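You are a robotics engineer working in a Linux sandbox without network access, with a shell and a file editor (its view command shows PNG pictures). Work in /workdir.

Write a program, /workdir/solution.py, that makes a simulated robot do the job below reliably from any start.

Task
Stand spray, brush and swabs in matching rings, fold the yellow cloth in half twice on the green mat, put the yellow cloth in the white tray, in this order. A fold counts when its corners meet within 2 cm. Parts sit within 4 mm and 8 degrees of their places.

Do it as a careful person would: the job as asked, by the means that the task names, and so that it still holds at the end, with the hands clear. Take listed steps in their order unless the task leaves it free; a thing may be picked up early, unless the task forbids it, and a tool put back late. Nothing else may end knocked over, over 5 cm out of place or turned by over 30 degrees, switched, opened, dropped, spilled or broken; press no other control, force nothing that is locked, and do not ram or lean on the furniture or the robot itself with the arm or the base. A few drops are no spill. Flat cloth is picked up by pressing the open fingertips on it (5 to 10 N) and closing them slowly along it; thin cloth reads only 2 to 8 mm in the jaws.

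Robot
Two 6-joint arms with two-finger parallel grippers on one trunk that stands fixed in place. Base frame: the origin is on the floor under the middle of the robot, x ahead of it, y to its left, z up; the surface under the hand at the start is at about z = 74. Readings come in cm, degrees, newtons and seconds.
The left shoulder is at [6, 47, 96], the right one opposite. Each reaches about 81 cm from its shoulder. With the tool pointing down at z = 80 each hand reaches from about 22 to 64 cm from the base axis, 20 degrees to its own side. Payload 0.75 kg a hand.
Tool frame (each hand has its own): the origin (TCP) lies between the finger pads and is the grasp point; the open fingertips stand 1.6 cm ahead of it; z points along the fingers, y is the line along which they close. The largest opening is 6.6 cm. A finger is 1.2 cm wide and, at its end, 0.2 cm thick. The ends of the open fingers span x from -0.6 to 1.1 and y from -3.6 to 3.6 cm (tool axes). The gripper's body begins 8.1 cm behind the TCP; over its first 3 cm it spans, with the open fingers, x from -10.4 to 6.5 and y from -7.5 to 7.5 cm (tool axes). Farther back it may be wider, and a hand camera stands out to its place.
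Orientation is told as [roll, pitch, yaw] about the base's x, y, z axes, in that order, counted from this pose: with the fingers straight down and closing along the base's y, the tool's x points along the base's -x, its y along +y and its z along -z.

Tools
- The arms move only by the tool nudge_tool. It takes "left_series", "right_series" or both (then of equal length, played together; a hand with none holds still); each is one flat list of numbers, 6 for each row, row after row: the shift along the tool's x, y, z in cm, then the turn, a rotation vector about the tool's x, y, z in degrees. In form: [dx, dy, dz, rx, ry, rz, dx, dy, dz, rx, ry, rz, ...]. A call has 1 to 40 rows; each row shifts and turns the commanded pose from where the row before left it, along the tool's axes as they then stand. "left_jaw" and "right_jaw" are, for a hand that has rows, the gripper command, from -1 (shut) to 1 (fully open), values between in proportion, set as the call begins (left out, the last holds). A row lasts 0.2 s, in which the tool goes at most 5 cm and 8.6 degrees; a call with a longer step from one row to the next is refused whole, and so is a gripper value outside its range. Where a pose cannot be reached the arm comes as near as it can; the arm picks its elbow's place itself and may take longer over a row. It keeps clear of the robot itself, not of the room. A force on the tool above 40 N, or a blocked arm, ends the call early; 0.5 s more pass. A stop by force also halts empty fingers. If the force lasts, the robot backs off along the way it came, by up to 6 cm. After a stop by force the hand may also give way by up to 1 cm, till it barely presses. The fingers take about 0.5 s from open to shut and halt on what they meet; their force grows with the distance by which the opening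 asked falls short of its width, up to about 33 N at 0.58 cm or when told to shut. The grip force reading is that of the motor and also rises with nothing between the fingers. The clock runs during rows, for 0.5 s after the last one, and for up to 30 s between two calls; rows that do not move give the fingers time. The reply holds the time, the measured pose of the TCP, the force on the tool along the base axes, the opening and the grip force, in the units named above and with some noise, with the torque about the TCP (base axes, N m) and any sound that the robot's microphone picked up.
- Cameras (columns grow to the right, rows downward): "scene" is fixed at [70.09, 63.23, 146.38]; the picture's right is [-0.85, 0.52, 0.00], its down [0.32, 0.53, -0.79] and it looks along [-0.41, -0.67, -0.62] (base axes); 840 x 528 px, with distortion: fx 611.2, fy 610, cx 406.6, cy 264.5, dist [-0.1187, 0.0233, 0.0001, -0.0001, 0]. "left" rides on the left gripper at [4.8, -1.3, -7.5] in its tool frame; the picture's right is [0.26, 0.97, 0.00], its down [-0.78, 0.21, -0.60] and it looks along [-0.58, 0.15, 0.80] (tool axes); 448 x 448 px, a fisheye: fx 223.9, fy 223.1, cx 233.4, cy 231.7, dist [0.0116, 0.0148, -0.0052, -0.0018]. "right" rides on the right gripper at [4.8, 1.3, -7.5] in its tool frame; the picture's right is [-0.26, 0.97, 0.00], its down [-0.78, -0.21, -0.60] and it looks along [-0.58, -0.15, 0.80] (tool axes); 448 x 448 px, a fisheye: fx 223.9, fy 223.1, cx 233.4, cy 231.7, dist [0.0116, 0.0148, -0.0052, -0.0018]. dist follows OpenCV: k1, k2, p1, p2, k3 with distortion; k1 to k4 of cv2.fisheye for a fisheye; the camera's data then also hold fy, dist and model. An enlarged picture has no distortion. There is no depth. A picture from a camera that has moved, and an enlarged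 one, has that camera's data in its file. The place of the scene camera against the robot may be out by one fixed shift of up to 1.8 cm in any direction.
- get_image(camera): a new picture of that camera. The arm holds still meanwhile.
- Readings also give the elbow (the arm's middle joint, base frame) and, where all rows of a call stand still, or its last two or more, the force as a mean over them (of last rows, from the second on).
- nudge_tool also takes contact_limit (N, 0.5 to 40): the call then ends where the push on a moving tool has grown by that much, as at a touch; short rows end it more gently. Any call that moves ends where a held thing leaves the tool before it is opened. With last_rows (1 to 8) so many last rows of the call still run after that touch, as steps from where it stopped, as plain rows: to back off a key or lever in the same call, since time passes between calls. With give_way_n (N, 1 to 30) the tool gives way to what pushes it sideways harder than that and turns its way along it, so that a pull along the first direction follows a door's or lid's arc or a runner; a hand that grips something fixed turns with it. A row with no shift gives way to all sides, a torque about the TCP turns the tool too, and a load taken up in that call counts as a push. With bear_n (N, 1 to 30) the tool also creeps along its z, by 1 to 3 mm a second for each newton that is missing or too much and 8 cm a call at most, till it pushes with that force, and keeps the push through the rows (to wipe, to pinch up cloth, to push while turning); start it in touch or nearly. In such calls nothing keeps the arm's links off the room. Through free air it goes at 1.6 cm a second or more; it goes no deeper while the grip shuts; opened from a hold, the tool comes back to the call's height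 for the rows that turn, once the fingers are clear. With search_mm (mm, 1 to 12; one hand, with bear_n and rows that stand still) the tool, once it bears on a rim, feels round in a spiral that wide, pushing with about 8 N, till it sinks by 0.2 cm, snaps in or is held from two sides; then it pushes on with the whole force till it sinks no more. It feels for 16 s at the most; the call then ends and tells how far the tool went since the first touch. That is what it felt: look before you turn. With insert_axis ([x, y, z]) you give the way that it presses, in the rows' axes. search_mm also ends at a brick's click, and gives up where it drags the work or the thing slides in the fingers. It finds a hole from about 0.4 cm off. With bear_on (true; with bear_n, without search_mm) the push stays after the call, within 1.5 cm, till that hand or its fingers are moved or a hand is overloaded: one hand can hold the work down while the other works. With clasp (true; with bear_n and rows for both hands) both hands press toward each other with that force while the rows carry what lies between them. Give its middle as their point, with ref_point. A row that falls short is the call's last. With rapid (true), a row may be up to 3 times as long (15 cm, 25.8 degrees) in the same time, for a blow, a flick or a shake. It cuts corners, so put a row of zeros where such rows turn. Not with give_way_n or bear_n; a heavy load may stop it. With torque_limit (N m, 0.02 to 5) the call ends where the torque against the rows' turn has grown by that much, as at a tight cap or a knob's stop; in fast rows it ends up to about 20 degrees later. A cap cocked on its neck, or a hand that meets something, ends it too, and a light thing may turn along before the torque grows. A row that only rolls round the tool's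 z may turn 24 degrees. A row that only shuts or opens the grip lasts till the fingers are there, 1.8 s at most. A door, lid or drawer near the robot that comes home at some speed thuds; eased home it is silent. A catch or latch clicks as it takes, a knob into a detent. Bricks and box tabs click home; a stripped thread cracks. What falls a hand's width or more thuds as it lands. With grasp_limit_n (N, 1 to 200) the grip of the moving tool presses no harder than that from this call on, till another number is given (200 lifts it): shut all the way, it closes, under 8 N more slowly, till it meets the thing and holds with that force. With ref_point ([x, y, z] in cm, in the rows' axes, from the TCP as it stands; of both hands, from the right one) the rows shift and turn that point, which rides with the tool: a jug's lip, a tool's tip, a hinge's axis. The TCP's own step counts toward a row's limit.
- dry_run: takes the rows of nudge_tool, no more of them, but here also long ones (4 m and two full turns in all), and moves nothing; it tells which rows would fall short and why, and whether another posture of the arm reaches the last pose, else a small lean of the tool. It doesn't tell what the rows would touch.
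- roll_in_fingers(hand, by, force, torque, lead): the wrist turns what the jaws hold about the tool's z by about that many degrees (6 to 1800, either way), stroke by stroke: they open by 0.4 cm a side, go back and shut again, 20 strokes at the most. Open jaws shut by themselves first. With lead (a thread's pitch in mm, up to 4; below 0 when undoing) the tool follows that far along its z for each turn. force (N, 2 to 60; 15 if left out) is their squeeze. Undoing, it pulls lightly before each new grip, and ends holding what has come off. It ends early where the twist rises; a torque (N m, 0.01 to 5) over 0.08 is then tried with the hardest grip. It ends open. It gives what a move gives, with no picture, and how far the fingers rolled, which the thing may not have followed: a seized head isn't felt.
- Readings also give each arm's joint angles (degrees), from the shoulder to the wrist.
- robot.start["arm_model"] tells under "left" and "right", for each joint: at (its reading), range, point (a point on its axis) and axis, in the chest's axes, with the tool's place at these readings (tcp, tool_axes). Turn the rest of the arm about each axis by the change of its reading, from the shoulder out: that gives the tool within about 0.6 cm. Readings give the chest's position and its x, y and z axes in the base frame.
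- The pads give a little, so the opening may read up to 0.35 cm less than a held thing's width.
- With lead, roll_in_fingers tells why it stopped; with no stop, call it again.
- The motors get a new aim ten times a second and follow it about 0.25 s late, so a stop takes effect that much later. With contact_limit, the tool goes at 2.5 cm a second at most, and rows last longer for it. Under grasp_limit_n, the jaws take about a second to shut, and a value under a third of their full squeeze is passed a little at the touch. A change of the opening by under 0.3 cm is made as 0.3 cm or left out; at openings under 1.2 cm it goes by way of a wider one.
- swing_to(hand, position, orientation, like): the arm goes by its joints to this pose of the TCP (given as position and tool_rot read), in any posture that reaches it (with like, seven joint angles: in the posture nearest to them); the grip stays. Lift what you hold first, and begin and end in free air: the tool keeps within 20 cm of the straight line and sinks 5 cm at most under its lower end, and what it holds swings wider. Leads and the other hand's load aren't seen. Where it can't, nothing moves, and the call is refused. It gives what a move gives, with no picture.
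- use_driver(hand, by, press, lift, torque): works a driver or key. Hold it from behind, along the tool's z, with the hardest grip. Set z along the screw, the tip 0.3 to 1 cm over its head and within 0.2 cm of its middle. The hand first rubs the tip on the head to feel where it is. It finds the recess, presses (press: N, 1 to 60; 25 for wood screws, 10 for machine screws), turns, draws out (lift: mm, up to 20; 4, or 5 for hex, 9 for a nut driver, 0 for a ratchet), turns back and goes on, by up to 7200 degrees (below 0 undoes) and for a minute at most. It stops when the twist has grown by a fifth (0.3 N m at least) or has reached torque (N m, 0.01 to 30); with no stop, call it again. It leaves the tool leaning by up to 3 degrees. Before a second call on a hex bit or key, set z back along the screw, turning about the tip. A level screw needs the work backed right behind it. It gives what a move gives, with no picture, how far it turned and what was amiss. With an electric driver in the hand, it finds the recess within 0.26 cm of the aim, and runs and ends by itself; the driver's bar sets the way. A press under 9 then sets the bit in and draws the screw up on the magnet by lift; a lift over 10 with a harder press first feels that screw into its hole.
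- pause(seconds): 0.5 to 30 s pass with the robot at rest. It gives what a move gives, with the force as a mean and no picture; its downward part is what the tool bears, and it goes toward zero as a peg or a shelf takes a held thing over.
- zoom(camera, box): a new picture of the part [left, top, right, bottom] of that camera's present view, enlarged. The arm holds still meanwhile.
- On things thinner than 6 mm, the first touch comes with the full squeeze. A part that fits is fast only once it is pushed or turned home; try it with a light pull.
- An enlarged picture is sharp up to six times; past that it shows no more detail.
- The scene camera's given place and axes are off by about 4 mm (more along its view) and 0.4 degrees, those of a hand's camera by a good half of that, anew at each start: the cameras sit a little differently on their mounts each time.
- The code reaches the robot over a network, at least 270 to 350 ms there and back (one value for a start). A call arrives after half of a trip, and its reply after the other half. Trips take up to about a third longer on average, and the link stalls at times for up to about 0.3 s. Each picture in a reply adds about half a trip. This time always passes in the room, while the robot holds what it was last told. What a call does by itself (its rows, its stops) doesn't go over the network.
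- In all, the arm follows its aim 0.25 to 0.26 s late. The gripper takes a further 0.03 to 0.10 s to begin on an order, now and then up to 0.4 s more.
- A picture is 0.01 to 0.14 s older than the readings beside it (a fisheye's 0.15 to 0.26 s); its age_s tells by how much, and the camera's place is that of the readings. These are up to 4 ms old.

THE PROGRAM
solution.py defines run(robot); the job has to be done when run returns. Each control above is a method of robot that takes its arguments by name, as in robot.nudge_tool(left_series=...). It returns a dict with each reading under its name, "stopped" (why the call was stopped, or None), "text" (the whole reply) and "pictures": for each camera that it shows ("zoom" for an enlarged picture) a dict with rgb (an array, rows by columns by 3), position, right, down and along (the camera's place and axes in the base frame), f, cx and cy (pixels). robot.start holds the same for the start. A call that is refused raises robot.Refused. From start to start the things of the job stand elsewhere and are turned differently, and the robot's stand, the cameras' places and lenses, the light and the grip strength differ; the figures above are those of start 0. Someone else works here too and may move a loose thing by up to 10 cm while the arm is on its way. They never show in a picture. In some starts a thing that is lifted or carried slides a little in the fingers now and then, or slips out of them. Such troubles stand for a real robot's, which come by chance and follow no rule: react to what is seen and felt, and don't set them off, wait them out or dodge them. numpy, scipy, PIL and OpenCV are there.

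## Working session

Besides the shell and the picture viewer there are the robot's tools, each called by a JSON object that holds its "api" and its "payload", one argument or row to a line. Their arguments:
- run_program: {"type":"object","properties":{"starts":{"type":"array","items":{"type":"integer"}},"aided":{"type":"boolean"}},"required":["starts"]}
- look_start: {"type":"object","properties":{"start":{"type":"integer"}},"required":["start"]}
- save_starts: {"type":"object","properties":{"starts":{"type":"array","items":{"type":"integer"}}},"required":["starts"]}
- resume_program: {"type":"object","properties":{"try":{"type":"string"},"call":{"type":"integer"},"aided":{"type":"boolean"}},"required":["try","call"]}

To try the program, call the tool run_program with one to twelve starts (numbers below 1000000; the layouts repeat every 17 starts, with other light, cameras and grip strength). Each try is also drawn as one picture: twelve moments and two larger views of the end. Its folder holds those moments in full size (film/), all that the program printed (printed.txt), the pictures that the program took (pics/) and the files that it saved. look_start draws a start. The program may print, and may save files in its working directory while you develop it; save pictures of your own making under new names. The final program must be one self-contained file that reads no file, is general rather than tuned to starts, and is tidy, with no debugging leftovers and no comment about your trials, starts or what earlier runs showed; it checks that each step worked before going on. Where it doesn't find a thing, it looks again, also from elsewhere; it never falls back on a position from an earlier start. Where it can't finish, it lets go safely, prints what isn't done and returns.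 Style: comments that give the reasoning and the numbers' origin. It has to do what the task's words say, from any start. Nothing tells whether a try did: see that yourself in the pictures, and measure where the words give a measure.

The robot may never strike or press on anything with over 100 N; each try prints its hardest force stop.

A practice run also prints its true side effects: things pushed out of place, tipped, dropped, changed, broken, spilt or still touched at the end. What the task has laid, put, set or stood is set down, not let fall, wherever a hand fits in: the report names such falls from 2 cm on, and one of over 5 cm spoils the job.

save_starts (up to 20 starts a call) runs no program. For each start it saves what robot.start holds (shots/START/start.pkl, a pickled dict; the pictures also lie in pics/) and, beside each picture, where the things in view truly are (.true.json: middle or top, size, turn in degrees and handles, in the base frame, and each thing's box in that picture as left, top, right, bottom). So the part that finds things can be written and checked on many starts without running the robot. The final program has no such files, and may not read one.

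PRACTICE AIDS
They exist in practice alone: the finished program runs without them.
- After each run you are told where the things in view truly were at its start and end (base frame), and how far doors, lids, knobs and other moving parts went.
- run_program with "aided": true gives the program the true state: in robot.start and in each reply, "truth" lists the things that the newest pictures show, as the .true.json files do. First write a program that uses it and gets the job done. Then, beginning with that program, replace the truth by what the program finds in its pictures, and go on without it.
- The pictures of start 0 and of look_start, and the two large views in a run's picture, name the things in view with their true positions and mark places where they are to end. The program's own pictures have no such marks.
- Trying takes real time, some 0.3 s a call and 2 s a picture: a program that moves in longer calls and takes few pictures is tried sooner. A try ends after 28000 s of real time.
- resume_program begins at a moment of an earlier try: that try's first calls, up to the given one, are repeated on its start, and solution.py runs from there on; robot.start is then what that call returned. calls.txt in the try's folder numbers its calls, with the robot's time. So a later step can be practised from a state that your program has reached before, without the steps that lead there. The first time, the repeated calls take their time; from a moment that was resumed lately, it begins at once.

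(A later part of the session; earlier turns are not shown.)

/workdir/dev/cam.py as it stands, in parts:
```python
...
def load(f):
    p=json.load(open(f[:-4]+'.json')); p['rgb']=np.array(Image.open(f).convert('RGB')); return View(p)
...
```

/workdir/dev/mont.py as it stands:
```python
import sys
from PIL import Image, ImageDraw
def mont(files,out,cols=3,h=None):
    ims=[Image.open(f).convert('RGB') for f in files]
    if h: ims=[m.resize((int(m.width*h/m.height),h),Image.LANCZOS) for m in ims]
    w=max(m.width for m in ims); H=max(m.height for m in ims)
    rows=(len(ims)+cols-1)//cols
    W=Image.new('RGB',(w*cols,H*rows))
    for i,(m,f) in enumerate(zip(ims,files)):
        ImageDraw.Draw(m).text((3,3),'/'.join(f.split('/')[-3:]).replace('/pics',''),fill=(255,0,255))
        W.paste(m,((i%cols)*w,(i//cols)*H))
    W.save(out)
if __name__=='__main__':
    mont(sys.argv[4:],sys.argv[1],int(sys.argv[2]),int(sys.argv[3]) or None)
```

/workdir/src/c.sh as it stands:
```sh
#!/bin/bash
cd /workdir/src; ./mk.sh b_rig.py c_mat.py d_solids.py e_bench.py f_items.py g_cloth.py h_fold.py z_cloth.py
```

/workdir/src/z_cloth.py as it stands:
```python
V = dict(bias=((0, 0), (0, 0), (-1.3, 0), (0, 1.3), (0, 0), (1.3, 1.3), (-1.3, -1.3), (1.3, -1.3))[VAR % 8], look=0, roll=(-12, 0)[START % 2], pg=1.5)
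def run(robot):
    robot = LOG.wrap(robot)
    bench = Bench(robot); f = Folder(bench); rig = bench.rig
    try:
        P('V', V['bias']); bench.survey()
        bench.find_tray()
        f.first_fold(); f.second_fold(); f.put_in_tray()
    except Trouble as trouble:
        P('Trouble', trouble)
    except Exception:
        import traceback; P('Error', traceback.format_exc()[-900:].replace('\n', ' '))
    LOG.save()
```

View /tmp/m.png

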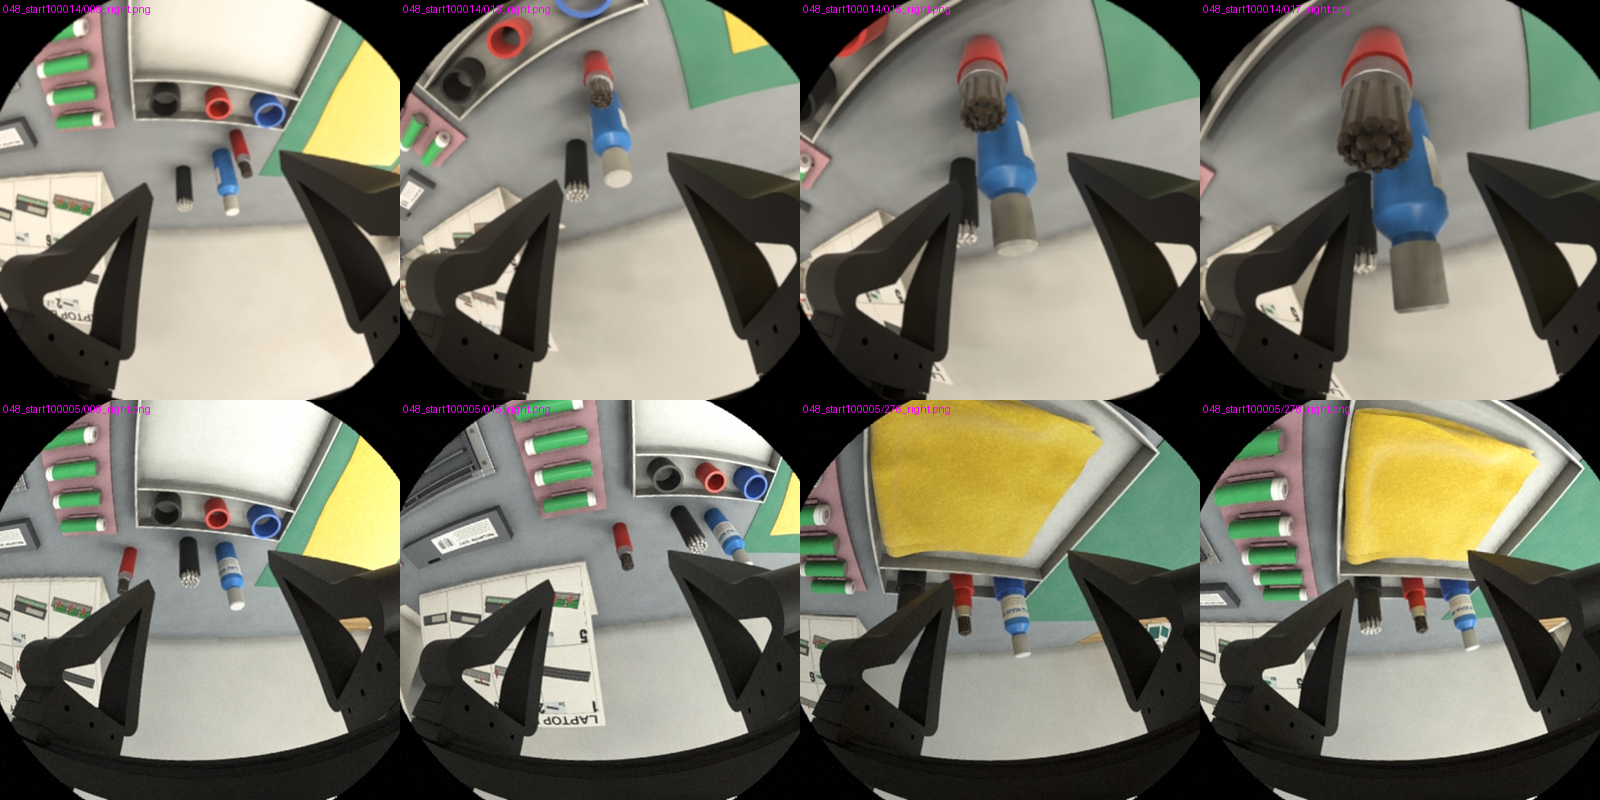

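```bash
cd /workdir && ls shots | tr '\n' ' '; python3 - <<'E'
import json,glob
for s in (3,20,37,11):
    for f in glob.glob(f'shots/{s}/**/*scene*.true.json',recursive=True)[:1]:
        t=json.load(open(f)); t=t if isinstance(t,list) else t.get('things',t)
        print(s,[(x['name'][:6],x.get('centre')) for x in t if x['name'] in('screen spray','dust brush','swab tube','yellow cloth')])
E
cat dev/kv.py | head -50; cat src/c_mat.py
```

```text
0 1 10 11 12 13 14 15 16 2 3 4 5 6 7 8 9 3 [('screen', [63.0, -22.0, 79.6]), ('dust b', [58.3, -20.8, 78.2]), ('swab t', [67.3, -28.1, 78.0]), ('yellow', [45.0, 7.6, 74.3])]
11 [('screen', [59.4, -21.9, 79.6]), ('dust b', [61.1, -36.8, 78.2]), ('swab t', [58.9, -27.8, 78.0]), ('yellow', [45.3, 7.2, 74.3])]
import sys, pickle, glob, os, re
import numpy as np, cv2
def load_src(*names):
    g = {}
    src = ''.join(open('/workdir/src/' + n).read() + '\n' for n in ('a_base.py', 'dbg.py') + names)
    exec(compile(src, 'src', 'exec'), g); return g
def views_of(G, f):
    d = pickle.load(open(f, 'rb')); vs = []
    for w in d['views']:
        v = G['View'].__new__(G['View']); v.__dict__.update(w); v.smooth = cv2.GaussianBlur(v.rgb.astype(np.float32), (0, 0), 0.7); vs.append(v)
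    return vs, d
def ortho(v, c, half, n, z):
    s = np.linspace(half, -half, n); X, Y = np.meshgrid(s, s, indexing='ij')
    P = np.dstack([c[0] + X, c[1] + Y, np.full_like(X, z)])
    return v.sample(v.rgb, v.project(P)).clip(0, 255).astype(np.uint8)
def mark(m, c, half, p, col):
    n = m.shape[0]; cv2.circle(m, (int((half - (p[1] - c[1])) / 2 / half * n), int((half - (p[0] - c[0])) / 2 / half * n)), 2, col, -1)
def sheet(ims, cols, f='/tmp/m.png'):
    from PIL import Image
    h = max(m.shape[0] for m in ims); w = max(m.shape[1] for m in ims)
    out = np.zeros((h * ((len(ims) - 1) // cols + 1), w * cols, 3), np.uint8)
    for k, m in enumerate(ims): out[k // cols * h:k // cols * h + m.shape[0], k % cols * w:k % cols * w + m.shape[1]] = m
    Image.fromarray(out).save(f)
def runs(r): return sorted(glob.glob(f'/workdir/runs/{r}_start*'), key=lambda d: int(d.split('start')[-1]))
# ---------------------------------------------------------------- the mat as a landmark

def border(view, matches, weights):
    """The border of one colour's area to a fraction of a pixel: pixels, outward normals, colours within and beyond.

    The weights on red, green and blue make a measure that is high on that colour and low on its neighbours.
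    """
    area = matches(cv2.GaussianBlur(view.rgb, (0, 0), 1.0)).astype(np.uint8)
    area = cv2.morphologyEx(area, cv2.MORPH_OPEN, np.ones((3, 3), np.uint8))
    contours = [c[:, 0] for c in cv2.findContours(area, cv2.RETR_LIST, cv2.CHAIN_APPROX_NONE)[0] if len(c) > 30]
    pixels = np.concatenate(contours + [np.zeros((1, 2))])[::2]
    soft = cv2.GaussianBlur(area.astype(np.float32), (0, 0), 2)
    normals = -unit(view.sample(np.dstack([cv2.Sobel(soft, -1, 1, 0), cv2.Sobel(soft, -1, 0, 1)]), pixels))
    steps = np.linspace(-2.5, 3.5, 13)
    profile = view.sample(view.smooth, pixels[:, None] + steps[:, None] * normals[:, None])
    # The edge lies where the measure has fallen half way: the area under its normalised profile.
    chroma = profile @ weights
    high, low = chroma[:, :2].mean(1), chroma[:, -2:].mean(1)
    share = np.clip((chroma - low[:, None]) / np.maximum(high - low, 1)[:, None], 0, 1)
    offset = steps[0] + (share[:, 1:] + share[:, :-1]).sum(1) * (steps[1] - steps[0]) / 2
    keep = (high - low > 0.55 * high) & ((pixels > 5) & (pixels < view.size - 6)).all(1)
    return ((pixels + offset[:, None] * normals)[keep], normals[keep],
            profile[keep, :2].mean(1), profile[keep, -2:].mean(1))


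def mat_border(view):
    """Where the green meets the grey table. A darker neighbour is a finger or an arm in front of the mat."""
    pixels, normals, within, beyond = border(view, is_green, np.array([-1.0, 1.0, 0.0]))
    keep = (beyond.max(1) > 0.7 * within.max(1)) & (hsv(beyond)[1] < 0.25)
    return pixels[keep], normals[keep]


def on_level(view, pixels, normals, z):
    """Border pixels and their normals, laid on a level."""
    points = view.on_level(pixels, z)
    return points, unit(np.cross(UP, view.on_level(pixels + normals[:, ::-1] * [-1, 1], z) - points))


class Mat:
    def __init__(self, middle, yaw):
        self.middle, self.yaw = at_height(middle, MAT_TOP), yaw

    def outline(self):
        steps = np.arange(-MAT_SIZE / 2, MAT_SIZE / 2, 0.1)[:, None]
        normals = [heading(self.yaw + 90 * k) for k in range(4)]
        points = [self.middle + n * MAT_SIZE / 2 + steps * np.cross(UP, n) for n in normals]
        return np.concatenate(points), np.repeat(normals, len(steps), 0)

    def holds(self, points, margin=0.0):
        local = (points - self.middle) @ turn(UP * self.yaw)
        return np.abs(local[..., :2]).max(-1) < MAT_SIZE / 2 + margin


def find_mat(view):
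    """The square of the mat's size on which most of the green border lies, or None."""
    points, normals = on_level(view, *mat_border(view), MAT_TOP)
    near = length(points[:, :2]) < 110   # no farther than the arms could work
    points, normals = points[near], normals[near]
    best, most = None, 60
    for yaw in np.arange(-45, 45, 0.5):
        middle, support = np.zeros(3), []
        for axis in (heading(yaw), heading(yaw + 90)):
            facing = normals @ axis
            votes = (points @ axis - np.sign(facing) * MAT_SIZE / 2)[np.abs(facing) > 0.95]
            if len(votes) < 15:
                break
            # Opposite edges may disagree by 1 cm, as the camera's given height is off by up to 2 cm.
            apart = np.abs(votes[:, None] - votes)
            agree = votes[apart[np.argmax((apart < 1.5).sum(1))] < 1.5]
            middle += axis * agree.mean()
            support.append(np.exp(-(apart / 0.3) ** 2).sum() ** 0.5)
        if len(support) == 2 and sum(support) > most:
            best, most = Mat(middle, yaw), sum(support)
    return best


def register(view, mat, about, spread):
    """The shift and turn (about a point) that lay the mat's border in a view on its known outline.

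    spread: how far the camera may be off, in cm and degrees. Also returns the number of points that fit.
    """
    pixels, normals = mat_border(view)
    rays, outward = view.rays(pixels), view.rays(pixels + normals)
    rays, outward = rays[rays[:, 2] < -0.15], outward[rays[:, 2] < -0.15]
    if len(rays) < 30:
        return np.zeros(3), np.eye(3), 0
    points, lines = mat.outline()
    tree, prior, error = cKDTree(points), np.diag(np.repeat(spread, 3) ** -2.0), np.zeros(6)
    # Each round trusts only points within so many pixels of their line: wide first, then narrow.
    for scale in (25, 15, 10, 6, 4, 2.5, 1.5, 1, 1, 1):
        rotation = turn(error[3:])
        arm = rotation @ (view.eye - about)
        eye, ray, beside = about + arm + error[:3], rays @ rotation.T, outward @ rotation.T
        slant = np.maximum(-ray[:, 2], 0.03)
        apart, nearest = tree.query(eye + ray * ((eye[2] - MAT_TOP) / slant)[:, None])
        sight, normal = points[nearest] - eye, lines[nearest]
        # The miss is the ray's angle to the plane through the eye and the outline's tangent.
        plane = unit(np.cross(np.cross(UP, normal), sight))
        plane *= np.sign((plane * normal).sum(1))[:, None]
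        distance = length(sight)[:, None]
        miss = (plane * ray).sum(1) * view.f[0]
        slopes = view.f[0] * np.c_[plane / distance, np.radians(np.cross(ray, plane) + np.cross(arm, plane) / distance)]
        same_side = (unit(beside - ray) * plane).sum(1) > 0.7
        close = apart < 3 * scale * distance[:, 0] / view.f[0] / slant + 0.1
        weights = same_side * close / (1 + (miss / scale) ** 2) ** 2
        weighted = slopes.T * weights / (2 * scale) ** 2
        error -= np.linalg.solve(weighted @ slopes + prior, weighted @ miss + prior @ error)
    return error[:3], turn(error[3:]), int((weights > 0.25).sum())
```

```bash
cd /workdir && cat dev/lv.py | head -30; ls runs/048_start100010/dbg_* | tr '\n' ' ' | sed 's#runs/048_start100010/##g'; cat src/g_cloth.py
```

```text
# views of a run, in their true places as the program had them
import json, re, glob, pickle, numpy as np
from PIL import Image
def run_views(G, d, want=lambda p: True):
    L = pickle.load(open(d + '/log.pkl', 'rb'))['pics']
    files = [f for f in sorted(glob.glob(d + '/pics/*.png')) if '/000_' not in f]
    assert len(files) == len(L), (len(files), len(L))
    for f, p in zip(files, L):
        p = dict(p, file=f, zoom='zoom' in f)
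        if not want(p): continue
        j = json.load(open(f[:-4] + '.json')); j['rgb'] = np.array(Image.open(f).convert('RGB'))
        v = G['View'](j)
        if p['cam'] == 'scene': v = v.moved(*p['off'], v.eye)
        else:
            v = v.moved(*p['off']); point, axes = p['pose']
            for side in (1, -1):
                c = G['finger_corners'](p['gap'], side)
                ch = (c[:, None, None] + np.linspace(0, 1, 5)[:, None] * (c - c[:, None])[:, :, None]).reshape(-1, 3)
                v.block(point + ch[ch[:, 2] > -6] @ axes.T, margin=0.02 * v.f[0])
            if v.fisheye:
                rays = v.rays(np.dstack(np.meshgrid(*map(np.arange, v.size))))
                v.blocked |= (rays @ v.axes[:, 2] < np.cos(np.radians(61))) | (rays @ axes[:, 2] < 0.1)
        yield v, p
def lines(d): return [(int(l.split()[0][1:]), l.split(None, 2)[2].strip()) for l in open(d + '/out.txt') if l.startswith('#')]
def vec(s): return np.array([float(x) for x in re.search(r'\[([^\]]*)\]', s).group(1).replace(',', ' ').split()])
dbg_088_map.png dbg_105_map.png dbg_108_lip.png dbg_111_lip.png dbg_123_map.png dbg_126_lip.png dbg_129_lip.png dbg_146_top.png dbg_148_top.png dbg_150_top.png dbg_157_top.png dbg_167_top.png dbg_171_map.png dbg_202_top.png dbg_205_top.png dbg_208_top.png dbg_211_top.png # ---------------------------------------------------------------- seeing the cloth

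LAYER = 0.2   # the cloth's thickness


def level(vector):
    return at_height(vector, 0)


def is_cloth(view, points):
    """Red against blue tells the cloth (0.28 and more) from mat and tray (under 0.05), also in the shade."""
    red, _, blue = np.moveaxis(view.colours(points), -1, 0)
    return (red - blue) / (red + blue + 20) > 0.13


def cloth_outline(views, mat, z):
    """The outline of what is yellow in some view and green in none; None if the mat has no more than a scrap of it."""
    step, half = 0.2, 36
    grid = table_grid(mat.middle, half, step) + UP * (z - TABLE)
    on_mat, side = mat.holds(grid), round(len(grid) ** 0.5)
    yellow, green = np.zeros((2, len(grid)), bool)
    for view in views:
        colours, shown = view.colours(grid), view.shows(grid)
        hue, found = hsv(colours)[0], is_yellow(colours) & shown
        if (found & on_mat).any():
            # A colour cast can lift the wooden top beside the table to hue 44, but it stays 10 under the cloth.
            yellow |= found & (hue > min(np.median(hue[found & on_mat]) - 9, 46))
        green |= is_green(colours) & shown
    area = (yellow & ~green).reshape(side, side).astype(np.uint8)
    # The rim of that top may pass for yellow too, but only in strips under 2 cm wide.
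    area &= cv2.dilate(cv2.morphologyEx(area, cv2.MORPH_OPEN, np.ones((11, 11))), np.ones((7, 7)))
    area = cv2.morphologyEx(area, cv2.MORPH_OPEN, np.ones((3, 3)))
    LOG.image(np.dstack([area * 255, yellow.reshape(side, side) * np.uint8(255), green.reshape(side, side) * np.uint8(100)]).transpose(1, 0, 2)[::-1, ::-1].copy(), 'map')  # dbg
    patches = cv2.connectedComponents(area)[1]
    sizes = np.bincount(patches.ravel(), on_mat & (area.ravel() > 0)) * step ** 2
    if sizes.max() < 80:
        return None
    patch = (patches == np.argmax(sizes)).astype(np.uint8)
    contour = cv2.findContours(patch, cv2.RETR_EXTERNAL, cv2.CHAIN_APPROX_NONE)[0][0]
    return grid.reshape(side, side, 3)[contour[:, 0, 1], contour[:, 0, 0]]


class Sheet:
    """The cloth as it lies, open or folded: a four-sided figure.

    Its corners are counted from the near left one: near left, near right, far right, far left.
    """

    def __init__(self, outline):
        self.outline = outline
        yaw = (cv2.minAreaRect(outline[:, :2].astype(np.float32))[2] + 45) % 90 - 45
        self.away, self.left = heading(yaw), heading(yaw + 90)
        self.normals = [(a * self.away, b * self.left) for a, b in ((-1, 1), (-1, -1), (1, -1), (1, 1))]
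        self.corners = np.array([outline[np.argmax(outline @ (a + b))] for a, b in self.normals])
        self.middle = self.corners.mean(0)
        self.size = np.array([np.ptp(outline @ self.away), np.ptp(outline @ self.left)])

    def rim(self, point, out):
        """Where the outline is crossed, going out from a point."""
        offsets = self.outline - point
        beside = np.abs(offsets @ np.cross(UP, out))
        return point + out * (offsets @ out)[beside < beside.min() + 0.8].max()


def rim_in(view, guess, out, reach):
    """Where the cloth's outline crosses the line through a guess; None if it doesn't show there."""
    steps = np.arange(-reach, reach, 0.05)
    lines = guess + np.linspace(-1.5, 1.5, 13)[:, None, None] * np.cross(UP, out) + steps[:, None] * out
    ends = np.argmin(is_cloth(view, lines), 1)
    seen = (ends > 0) & view.shows(lines[np.arange(len(ends)), ends] + 0.2 * out)
    return guess + out * np.median(steps[ends[seen]]) if seen.sum() > 2 else None


def outermost(view, guess, out, reach):
    """The point of the cloth near a guess that lies farthest in a direction; None if its end doesn't show."""
    points = table_grid(guess, reach, 0.05) + UP * (guess[2] - TABLE)
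    side = round(len(points) ** 0.5)
    cloth = cv2.morphologyEx(is_cloth(view, points).reshape(side, side).astype(np.uint8), cv2.MORPH_OPEN, np.ones((4, 4)))
    if not cloth.any():
        return None
    # The floor beyond the table's edge is reddish too: only the patch that lies farthest inward is the cloth.
    patches = cv2.connectedComponents(cloth)[1].ravel()
    points = points[patches == patches[np.argmin(np.where(patches, points @ out, np.inf))]]
    point = points[np.argmax(points @ out)]
    return point if np.abs(point - guess).max() < reach - 0.15 and view.shows(point + 0.2 * unit(out)) else None


def edge_marks(view, guess, out, along):
    """A map round a guess, and on it marks over 0 where an edge that faces `out` runs for 2.5 cm up to the point.

    An edge on the layer under it shows as a thin shadow, 5 % darker or more; the nap varies by 2 %.
    """
    steps = np.arange(-7.5, 5, 0.05)
    grid = guess + steps[:, None, None] * out + steps[:, None] * along
    light = np.log(view.colours(grid)[..., :2].sum(-1) + 20)
    cloth = is_cloth(view, grid) & view.shows(grid) & view.shows(grid + 0.5 * (out + along))
    before, earlier = np.roll(light, 4, 0), np.roll(light, 8, 0)
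    fall = np.clip(before - light - np.maximum(earlier - before, 0), -0.03, 0.05) * np.roll(cloth, 4, 0)
    # Lines of 50 steps, at slants of up to 16 degrees.
    lines = [cv2.line(np.zeros((31, 51), np.float32), (48, 15), (0, 15 + rise), 1) for rise in range(-14, 15)]
    marks = np.max([cv2.filter2D(fall.astype(np.float32), -1, line / line.sum(), anchor=(50, 15)) for line in lines], 0)
    marks[:10] = marks[:, :50] = 0   # here the rolls and the lines leave the map
    return grid, marks - 0.028


def top_corner(view, guess, a, b):
    """The corner of the top layer, where edges that face a and b meet within 5 cm of a guess; or None.

    The top layer hides all that lies within its corner. So it is the innermost of the corners whose two edges
    run on inward past all the others; a lower corner that peeps out at one side has an edge that ends at it.
    """
    grid, side = edge_marks(view, guess, a, b)
    lip = edge_marks(view, guess, b, a)[1].T
    marks = np.minimum(side, lip)
    count, labels = cv2.connectedComponents((marks > 0).astype(np.uint8))
    # A true corner's mark reaches 0.02; specks of the nap stay under 0.004.
    corners = [np.average(np.argwhere(labels == k), 0, marks[labels == k]).round().astype(int)
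               for k in range(1, count) if marks[labels == k].max() > 0.005]
    if not corners:
        return None
    row, column = np.min(corners, 0)
    whole = [(i, j) for i, j in corners if min(side[i - 8:i + 9, column].max(), lip[row, j - 8:j + 9].max()) > 0]
    return grid[tuple(min(whole or corners, key=sum))]


# ---------------------------------------------------------------- touching the cloth

def smooth_step(x):
    x = np.clip(x, 0, 1)
    return x * x * (3 - 2 * x)


class Touch:
    """A hand's stance on the cloth: one fingertip on `spot`, the other toward `out` from it.

    A positive roll lowers the outer fingertip. Of the two yaws that close along `out`, the nearer to `yaw`
    is taken. Both tips must touch, so the tool may lean only in the plane of its pads: by the first of
    `leans`, away from its shoulder, that the arm can take.
    """

    def __init__(self, hand, spot, out, yaw, roll=0.0, leans=range(0, 41, 2)):
        self.hand, self.spot, self.out, self.roll = hand, spot, out, roll
        self.yaw = min((bearing(out) + 90, bearing(out) - 90), key=lambda choice: abs(wrap(choice - yaw)))
        outward = 1 if abs(wrap(self.yaw - bearing(spot - hand.shoulder))) < 90 else -1
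        for self.lean in outward * np.r_[leans, leans[0]]:
            self.axes = self.rolled(roll)
            self.tip = np.array([np.clip(0.06 * self.lean, -0.6, 0.6), 0, TIP])   # leaning, a tip stands on its corner
            # The soft joints make 8 N from a command about 4 cm under the surface, so that must be in reach too.
            if all(hand.reaches(self.pose(spot + UP * height, self.axes)) for height in (-4.5, 5)):
                break

    def rolled(self, roll):
        return turn(np.cross(UP, self.out) * roll) @ tool_axes(self.yaw, self.lean)

    def pose(self, point, axes):
        return point - axes @ self.tip, axes

    def within_reach(self, point, axes):
        return self.hand.within_reach(self.pose(point, axes), self.tip)

    def middle(self, opening):
        """Where the middle between the tips belongs at an opening: the inner one on its spot, neither in the mat."""
        rise, run = opening * np.sin(np.radians(self.roll)), opening * np.cos(np.radians(self.roll))
        return at_height(self.spot + self.out * run / 2, max(self.spot[2], MAT_TOP + rise) - rise / 2)

    @property
    def point(self):
        """The middle between the fingertips."""
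        return self.hand.pose[0] + self.hand.pose[1] @ self.tip

    @property
    def holds(self):
        """Cloth in the jaws reads 0.17 or more, empty jaws read 0."""
        return self.hand.opening > 0.12


def hands_of(touches):
    return [touch.hand for touch in touches]


def jaws_of(touches, opening):
    return {touch.hand: opening for touch in touches}


def bearing_down(touches, force):
    """The options of a call that presses straight down, however the tools lean."""
    return {"bear_n": force, "insert_axis": unit(sum(-UP @ t.hand.pose[1] for t in touches)).round(3).tolist()}


class Fingers:
    """The small movements of which all work on the cloth is made, for one hand or for both at once."""

    def __init__(self, bench):
        self.bench, self.rig = bench, bench.rig

    def hover(self, touches, opening, height=4.5, shut=False):
        """Bring hands over their spots, and let their cameras tell where they truly are."""
        self.bench.travel({t.hand: t.pose(t.middle(opening) + UP * height, t.axes) for t in touches},
                          jaws=jaws_of(touches, 0 if shut else opening))
        return [self.bench.locate(t.hand) for t in touches]

    def press(self, touches, opening, force):
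        """Set the fingertips down. Where they stop tells the hand's height better than its camera did."""
        self.rig.move({t.hand: [t.pose(t.middle(opening) + UP * height, t.axes) for height in (2.5, -0.2)]
                       for t in touches}, step=0.6, pressing=True, jaws=jaws_of(touches, opening))
        self.rig.stay(hands_of(touches), 7, **bearing_down(touches, force))
        for t in touches:
            miss = t.point - t.middle(opening)
            P('  touch', t.hand.name, t.lean, miss, LOG.calls[-1][t.hand.name]['F'])  # dbg
            if abs(miss[2]) < 1.2:   # farther off, it isn't the flat cloth that has stopped them
                t.hand.correct(-UP * (miss[2] + 0.07), np.eye(3))   # the cloth gives a little
            t.spot = t.spot + level(miss)

    def gather(self, touches, force):
        """Shut slowly while pressing, so that the cloth rises between the fingers."""
        for _ in range(3):   # the call may end early, when the ridge gives way in the jaws
            if not self.rig.stay(hands_of(touches), 14, jaws=jaws_of(touches, 0), grasp_limit_n=7.9,
                                 **bearing_down(touches, force)):
                break
        self.rig.stay(hands_of(touches), 3, jaws=jaws_of(touches, 0), grasp_limit_n=200)

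    def sweep(self, touches, opening, force):
        """Shut by small steps while the hands follow, so that the inner fingers stay put."""
        for step in [*np.arange(opening - 0.7, 1.15, -0.7), 0]:   # the gripper takes no finer steps under 1.2
            self.rig.push({t.hand: at_height(t.middle(step) - t.point, (t.middle(step) - t.middle(opening))[2])
                           for t in touches}, 2, jaws=jaws_of(touches, step), grasp_limit_n=200,
                          **bearing_down(touches, force))
            opening = step
        self.rig.stay(hands_of(touches), 3, jaws=jaws_of(touches, 0))

    def drag(self, strokes, z):
        """Slide the top layer with shut fingers, by a (spot, shift) for each hand; the layers under it stay."""
        touches = []
        for hand, (spot, shift) in strokes.items():
            spot, radial = at_height(spot, z), bearing(spot - hand.shoulder)
            for lean in range(0, 41, 5):
                t = Touch(hand, spot, heading(radial + 90), radial, leans=range(lean, 45, 2))
                if min(clearance(t.pose(p, t.axes), 0, self.bench.obstacles()) for p in (spot, spot + shift)) > 2:
                    break
            touches.append(t)
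        self.hover(touches, 0)
        self.press(touches, 0, 4)
        goals = {t: t.point + strokes[t.hand][1] for t in touches}
        for _ in range(3):   # friction keeps a hand up to 0.5 cm behind its command
            rest = {t.hand: level(goal - t.point) for t, goal in goals.items()}
            most = max(rest[hand] @ unit(shift) for hand, (_, shift) in strokes.items())
            if most < 0.15:
                break
            self.rig.push(rest, int(most / 0.5) + 1, **bearing_down(touches, 4))
            P('  dragged', *[(t.point - goals[t])[:2].round(1) for t in touches])  # dbg
        for t in touches:
            t.spot = t.point
        self.lift(touches, 3)

    def lift(self, touches, height):
        """Pressing has crept the command down by an unknown length, so it is taken back until the tips rise."""
        for _ in range(5):
            for t in touches:
                t.hand.goal = t.hand.read
            self.rig.move({t.hand: [raised(t.hand.pose, max(height, 1.0))] for t in touches}, step=1.0)
            touches = [t for t in touches if t.point[2] < t.spot[2] + height / 3]
            if not touches:
                break

    def follow(self, touches, place, shares, step=1.2):
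        """Lead the fingertips along place(touch, share) = (point, axes)."""
        return self.rig.move({t.hand: [t.within_reach(*place(t, share)) for share in shares] for t in touches},
                             step=step, hold=1)

    def shift(self, touches, offset, step=1.0, **options):
        self.rig.move({t.hand: [t.within_reach(t.point + offset, t.hand.pose[1])] for t in touches}, step=step, **options)

    def let_go(self, touches, opening=2.5):
        self.rig.stay(hands_of(touches), 3, jaws=jaws_of(touches, opening))
        self.shift(touches, UP * 6)

    def put_down(self):
        """Lower any cloth that is still in the fingers, and let go of it."""
        touches = [Touch(hand, hand.pose[0], heading(0), 0) for hand in self.rig.hands if 0.12 < hand.opening < 1.0]
        if touches:
            self.shift(touches, UP * min(TRAY_RIM + 0.5 - min(t.point[2] for t in touches), 0))
            self.let_go(touches)
```

```bash
cd /workdir && A=runs/048_start100010; sed -n '/#132/,/#146/p' $A/out.txt | cut -c1-150 | head -12; sed -n '146,170p' $A/calls.txt | cut -c1-150 | head -0; ls $A/pics/*.png | sed -n '/15[0-9]_\|16[0-9]_\|17[0-9]_\|19[0-9]_/p' | xargs -n1 basename | tr '\n' ' '; python3 dev/mont.py /tmp/m.png 4 330 $A/dbg_146_top.png $A/dbg_150_top.png $A/dbg_157_top.png $A/dbg_167_top.png $A/dbg_171_map.png $A/dbg_202_top.png $(ls $A/pics/*_scene.png | tail -2)
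```

```text
151_right.png 152_zoom.png 154_left.png 155_zoom.png 158_right.png 172_zoom.png 174_zoom.png 176_zoom.png 194_left.png 195_zoom.png 197_left.png 198_right.png 
```

View /tmp/m.png

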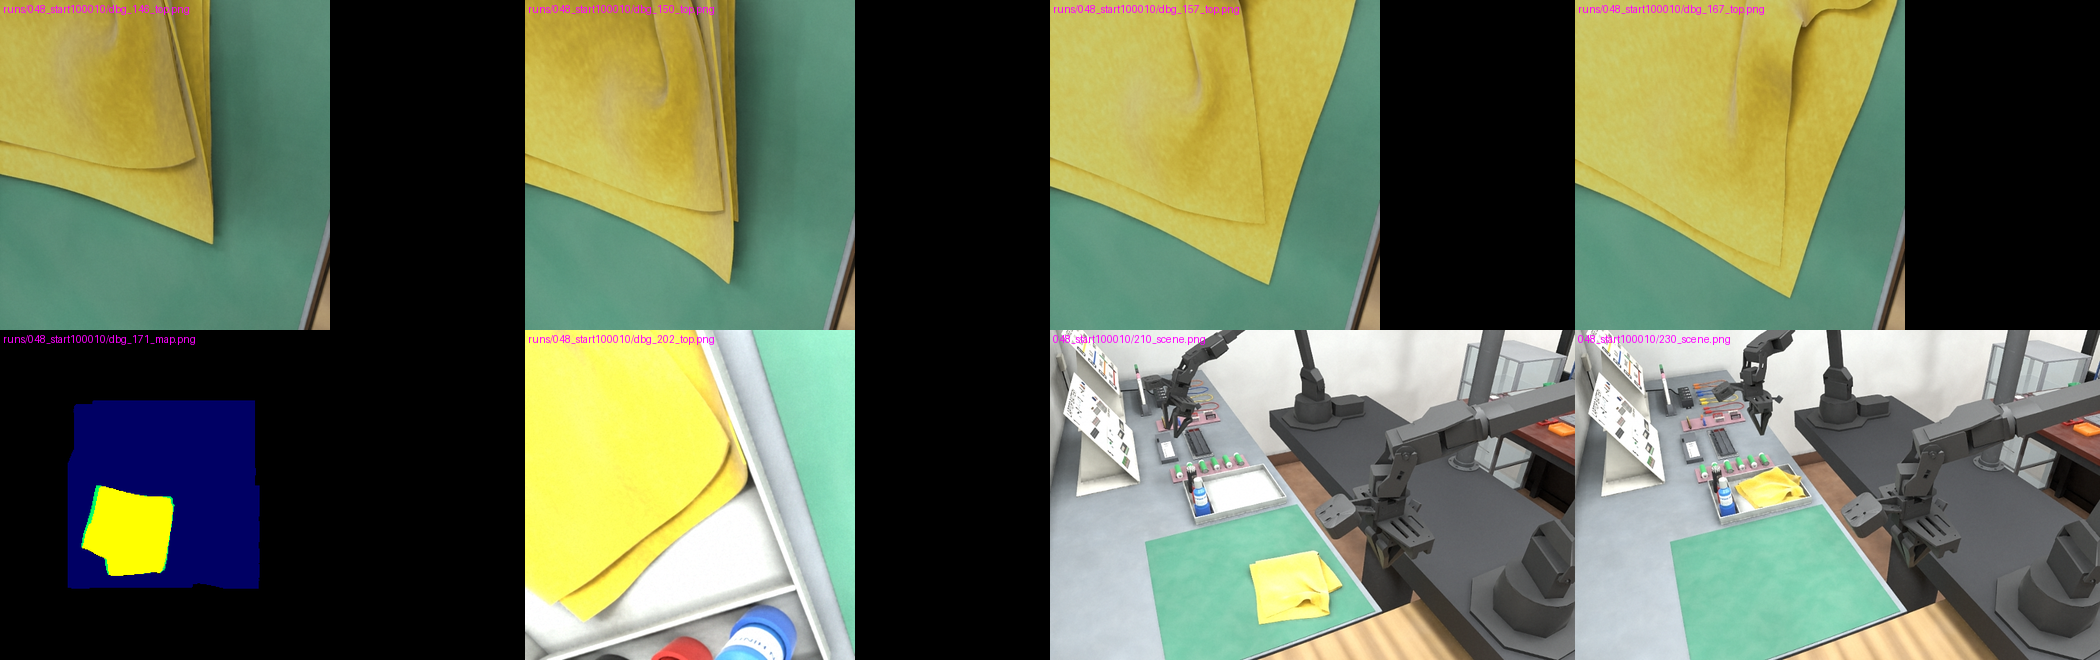

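```bash
cd /workdir && cat dev/c.sh; dev/c.sh 048 'PINCHED|text:|  top|EVEN|IN WELL' 40 "s/ d .*//; s/PINCHED/P/; s/text: stopped in row/STOP/; s/ \(.*//; s/EVEN/E/; s/IN WELL/W/; s/top //"; grep -n -A8 '^#134' runs/048_start100010/out.txt | cut -c1-130; sed -n '160,175p' runs/048_start100010/calls.txt | cut -c1-220
```

```text
#!/bin/bash
# usage: c.sh RUN regex [width] -- one line per start
for d in $(ls -d /workdir/runs/$1_start* | sort -t t -k3 -n); do echo "$(basename $d | sed 's/.*start//'): $(grep -E "$2" $d/out.txt | sed -E "s/^#[0-9]+ t=[0-9]+ +//; s/'//g; s/  +/ /g; s/\[ /[/g; s/ \]/]/g; s/np.float64//g; s/left/L/g; s/right/R/g; s/([0-9])\. /\1 /g; s/([0-9])\.\]/\1]/g; s/(^|[ [-])0\./\1./g; ${4:-}" | cut -c1-${3:-170} | tr '\n' '|')"; done
100003: STOP 2|P 0 .23|[-1.7 .2 -.1]|[-1.7 .2 -.1]|[-1.4 0 -.4]|E [1 .5]|P 0 .27|W [1 0]|E [.9 .1]|
100004: STOP 2|STOP 2|P 0 .26|[-1.7 -1.1 -.4]|[-1.1 -.7 0]|[-.6 -.2 .5]|E [1.1 1]|P 0 .24|W [1 0]|E [1.6 .2]|
100005: STOP 2|STOP 2|P 0 .25|[-2.1 .4 .1]|[-1.6 0 .1]|[-.8 -.3 -.2]|E [.6 .8]|P 0 .32|W [1 0]|E [1.2 0]|
100006: text: None [R hand out of reach, approac|STOP 1|text: None [R hand out of reach, approac|text: None [R hand out of reach, approac|STOP 1|text: None [R hand out of reach, approac|STOP 2|P 0 .23|[-3 1.8 -0]|[-1.7 .6 -.1]|[-1.2 .1 .1]|E [1.3 -.1]|P 0 .23|W [1 0]|E [1.2 -.1]|
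100007: STOP 2|STOP 2|P 0 .24|[-2.8 1.1 -.1]|[-1.6 .4 -.1]|[-1.4 .1 -0]|E [1.5 -.3]|P 0 .26|W [1 0]|E [1.1 -.4]|
100008: STOP 2|STOP 2|P 0 .23|[-2.5 1.3 .1]|[-1.6 .3 .1]|[-.9 -.2 .3]|E [1.2 -.2]|P 0 .33|W [1 0]|E [1 -.1]|
100009: STOP 2|P -4 .29|[-3 .4 -.1]|[-1.4 -.1 -.1]|E [1 0]|P 0 .34|W [1 0]|E [1.2 .1]|
100010: STOP 2|P 0 .23|[-1.5 -2.3 -.2]|[-1.1 -.8 -.3]|[-1.2 -.1 -.6]|E [.5 3.2]|E [1 1.5]|P 30 .3|W [1 0]|
100011: STOP 2|P 0 .25|[-2.2 1 0]|[-1.1 .2 -.3]|E [.8 .3]|P 0 .78|W [1 0]|E [1 -0]|
100012: P 0 .24|[-1.7 .2 -0]|[-1.4 -0 -0]|E [1.4 -.1]|P 0 .24|W [1 0]|E [1.8 -0]|
100013: STOP 2|P 0 .28|[-3.6 1.9 -.1]|[-2 .7 -.1]|[-1.5 .2 -.1]|[-.9 -0 .1]|E [1 -.2]|P 0 .18|W [1 0]|E [1.1 0]|
100014: 
98:#134 t=213 locate right [ 0.11  0.11 -0.06] [-0.1   0.54 -0.96] 159
99:#134 t=213   rim [ 0.   -0.12]
100-#136 t=218   touch right 0 [-0.01  0.2   0.15] [-4.3, -8.1, 7.5]
101-#140 t=224    text: stopped in row 2 (right hand): the held thing left the tool; the commanded pose is now the measured one ['
102-#143 t=228 PINCHED 0 0.23 d 3.0
103-#146 t=238 TOP a [0. 0. 0.] b [0. 0. 0.] z [0. 0.] max 0.0 c0 [0. 0. 0.]
104-#146 t=238   top [-1.5 -2.3 -0.2]
105-#148 t=241 TOP a [0. 0. 0.] b [0. 0. 0.] z [0. 0.] max 0.0 c0 [0. 0. 0.]
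106-#148 t=241   top [-1.1 -0.8 -0.3]
107-#150 t=243 TOP a [0. 0. 0.] b [0. 0. 0.] z [0. 0.] max 0.0 c0 [0. 0. 0.]
160 268.1 s nudge_tool
161 270.4 s nudge_tool
162 272.2 s nudge_tool
163 273.2 s nudge_tool
164 274.6 s nudge_tool
165 277.7 s nudge_tool
166 278.0 s get_image
167 278.5 s zoom
168 281.6 s nudge_tool
169 281.9 s get_image
170 282.4 s get_image
171 282.9 s get_image
172 285.8 s nudge_tool
173 288.4 s nudge_tool
174 288.8 s get_image
175 289.3 s get_image
```

View /workdir/runs/048_start100010/film.png

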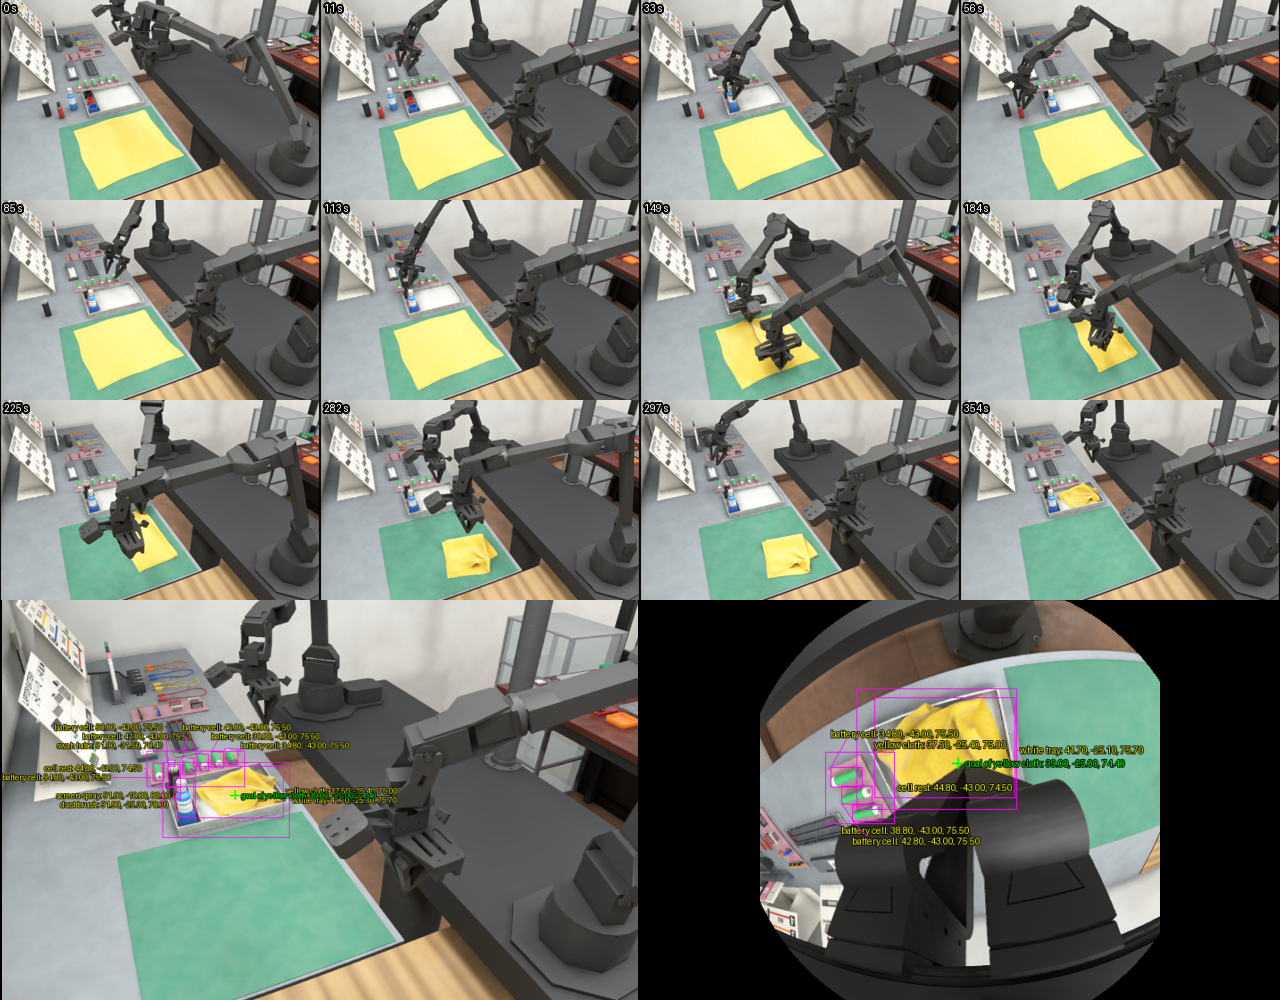

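```bash
cd /workdir && cat > solution.py <<'E'
import numpy as np
def run(robot):
    r = robot.get_image(camera='scene')
    for t in r['truth']:
        if t['name']=='yellow cloth': print(t.get('own_corners'))
    robot.zoom(camera='scene', box=[330,300,530,430])
    robot.get_image(camera='right')
    robot.zoom(camera='right', box=[120,120,340,340])
    robot.get_image(camera='left')
E

```

```text
(no output)
```

{"api": "resume_program", "payload": {
  "try": "048_start100010",
  "call": 143,
  "aided": true
}}

```text
start 100010: the program ran to its end; ended at 230 s after 5 calls; force stops 0; side effects: polish cloth is still touched; picture: runs/049_start100010/film.png
truly, at the start (base frame, cm): screen spray middle [60.3, -24.6, 79.6], turned 162.0 degrees; dust brush middle [66.1, -20.1, 78.2], turned 82.0 degrees; swab tube middle [71.7, -24.4, 78.0], turned -24.0 degrees; yellow cloth middle [45.5, 6.0, 74.3], its own corners [[27.3, 21.2, 74.3], [30.4, -11.0, 74.3], [62.6, -8.5, 74.3], [59.5, 23.6, 74.3]], 100% lying open; green mat top [47.3, 8.0, 74.2], turned 90.0 degrees; white tray top [39.1, -25.0, 74.4], turned 90.0 degrees; white tray middle [41.8, -25.0, 75.7], turned -90.0 degrees; battery cell middle [34.8, -43.0, 75.5], turned -90.0 degrees; battery cell middle [38.8, -43.0, 75.5], turned 90.0 degrees; battery cell middle [42.8, -43.0, 75.5], turned 90.0 degrees; battery cell middle [46.8, -43.0, 75.5], turned -90.0 degrees; cell rest middle [44.8, -43.0, 74.5], turned -90.0 degrees; battery cell middle [50.8, -43.0, 75.5], turned -90.0 degrees; battery cell middle [54.8, -43.0, 75.5], turned 90.0 degrees
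truly, at the end (base frame, cm): screen spray middle [51.9, -18.8, 80.0], turned 171.0 degrees; dust brush middle [51.9, -25.3, 78.6], turned 83.0 degrees; swab tube middle [51.9, -31.5, 78.4], turned 3.0 degrees; yellow cloth middle [37.7, 5.4, 74.5], its own corners [[45.1, 21.9, 74.3], [43.2, -10.3, 74.3], [45.6, -10.5, 74.3], [45.0, 21.8, 74.5]], 50% lying open; green mat top [47.3, 8.0, 74.2], turned 90.0 degrees; white tray middle [41.7, -25.0, 75.7], turned -90.0 degrees; port board middle [48.8, 58.8, 75.6], turned -90.0 degrees; loudspeaker middle [54.7, 58.8, 75.7], turned -90.0 degrees; battery cell middle [34.8, -43.0, 75.5], turned -90.0 degrees; battery cell middle [38.8, -43.0, 75.5], turned 90.0 degrees; battery cell middle [42.8, -43.0, 75.5], turned 90.0 degrees; cell rest middle [44.8, -43.0, 74.5], turned -90.0 degrees; battery cell middle [46.8, -43.0, 75.5], turned -90.0 degrees; vibration motor middle [54.7, 62.8, 75.7], turned -90.0 degrees; module rest middle [53.3, 63.0, 74.7], turned -90.0 degrees; battery cell middle [50.8, -43.0, 75.5], turned -90.0 degrees
[[45.1, 21.9, 74.3], [43.2, -10.3, 74.3], [45.6, -10.5, 74.3], [45.0, 21.8, 74.5]]
```

```bash
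cd /workdir && A=runs/049_start100010/pics; ls $A/*.png | xargs -n1 basename | tail -8 | tr '\n' ' '; python3 dev/mont.py /tmp/m.png 4 440 $(ls $A/*.png | tail -4)
```

```text
173_scene.png 174_zoom.png 175_right.png 176_zoom.png 177_left.png 
```

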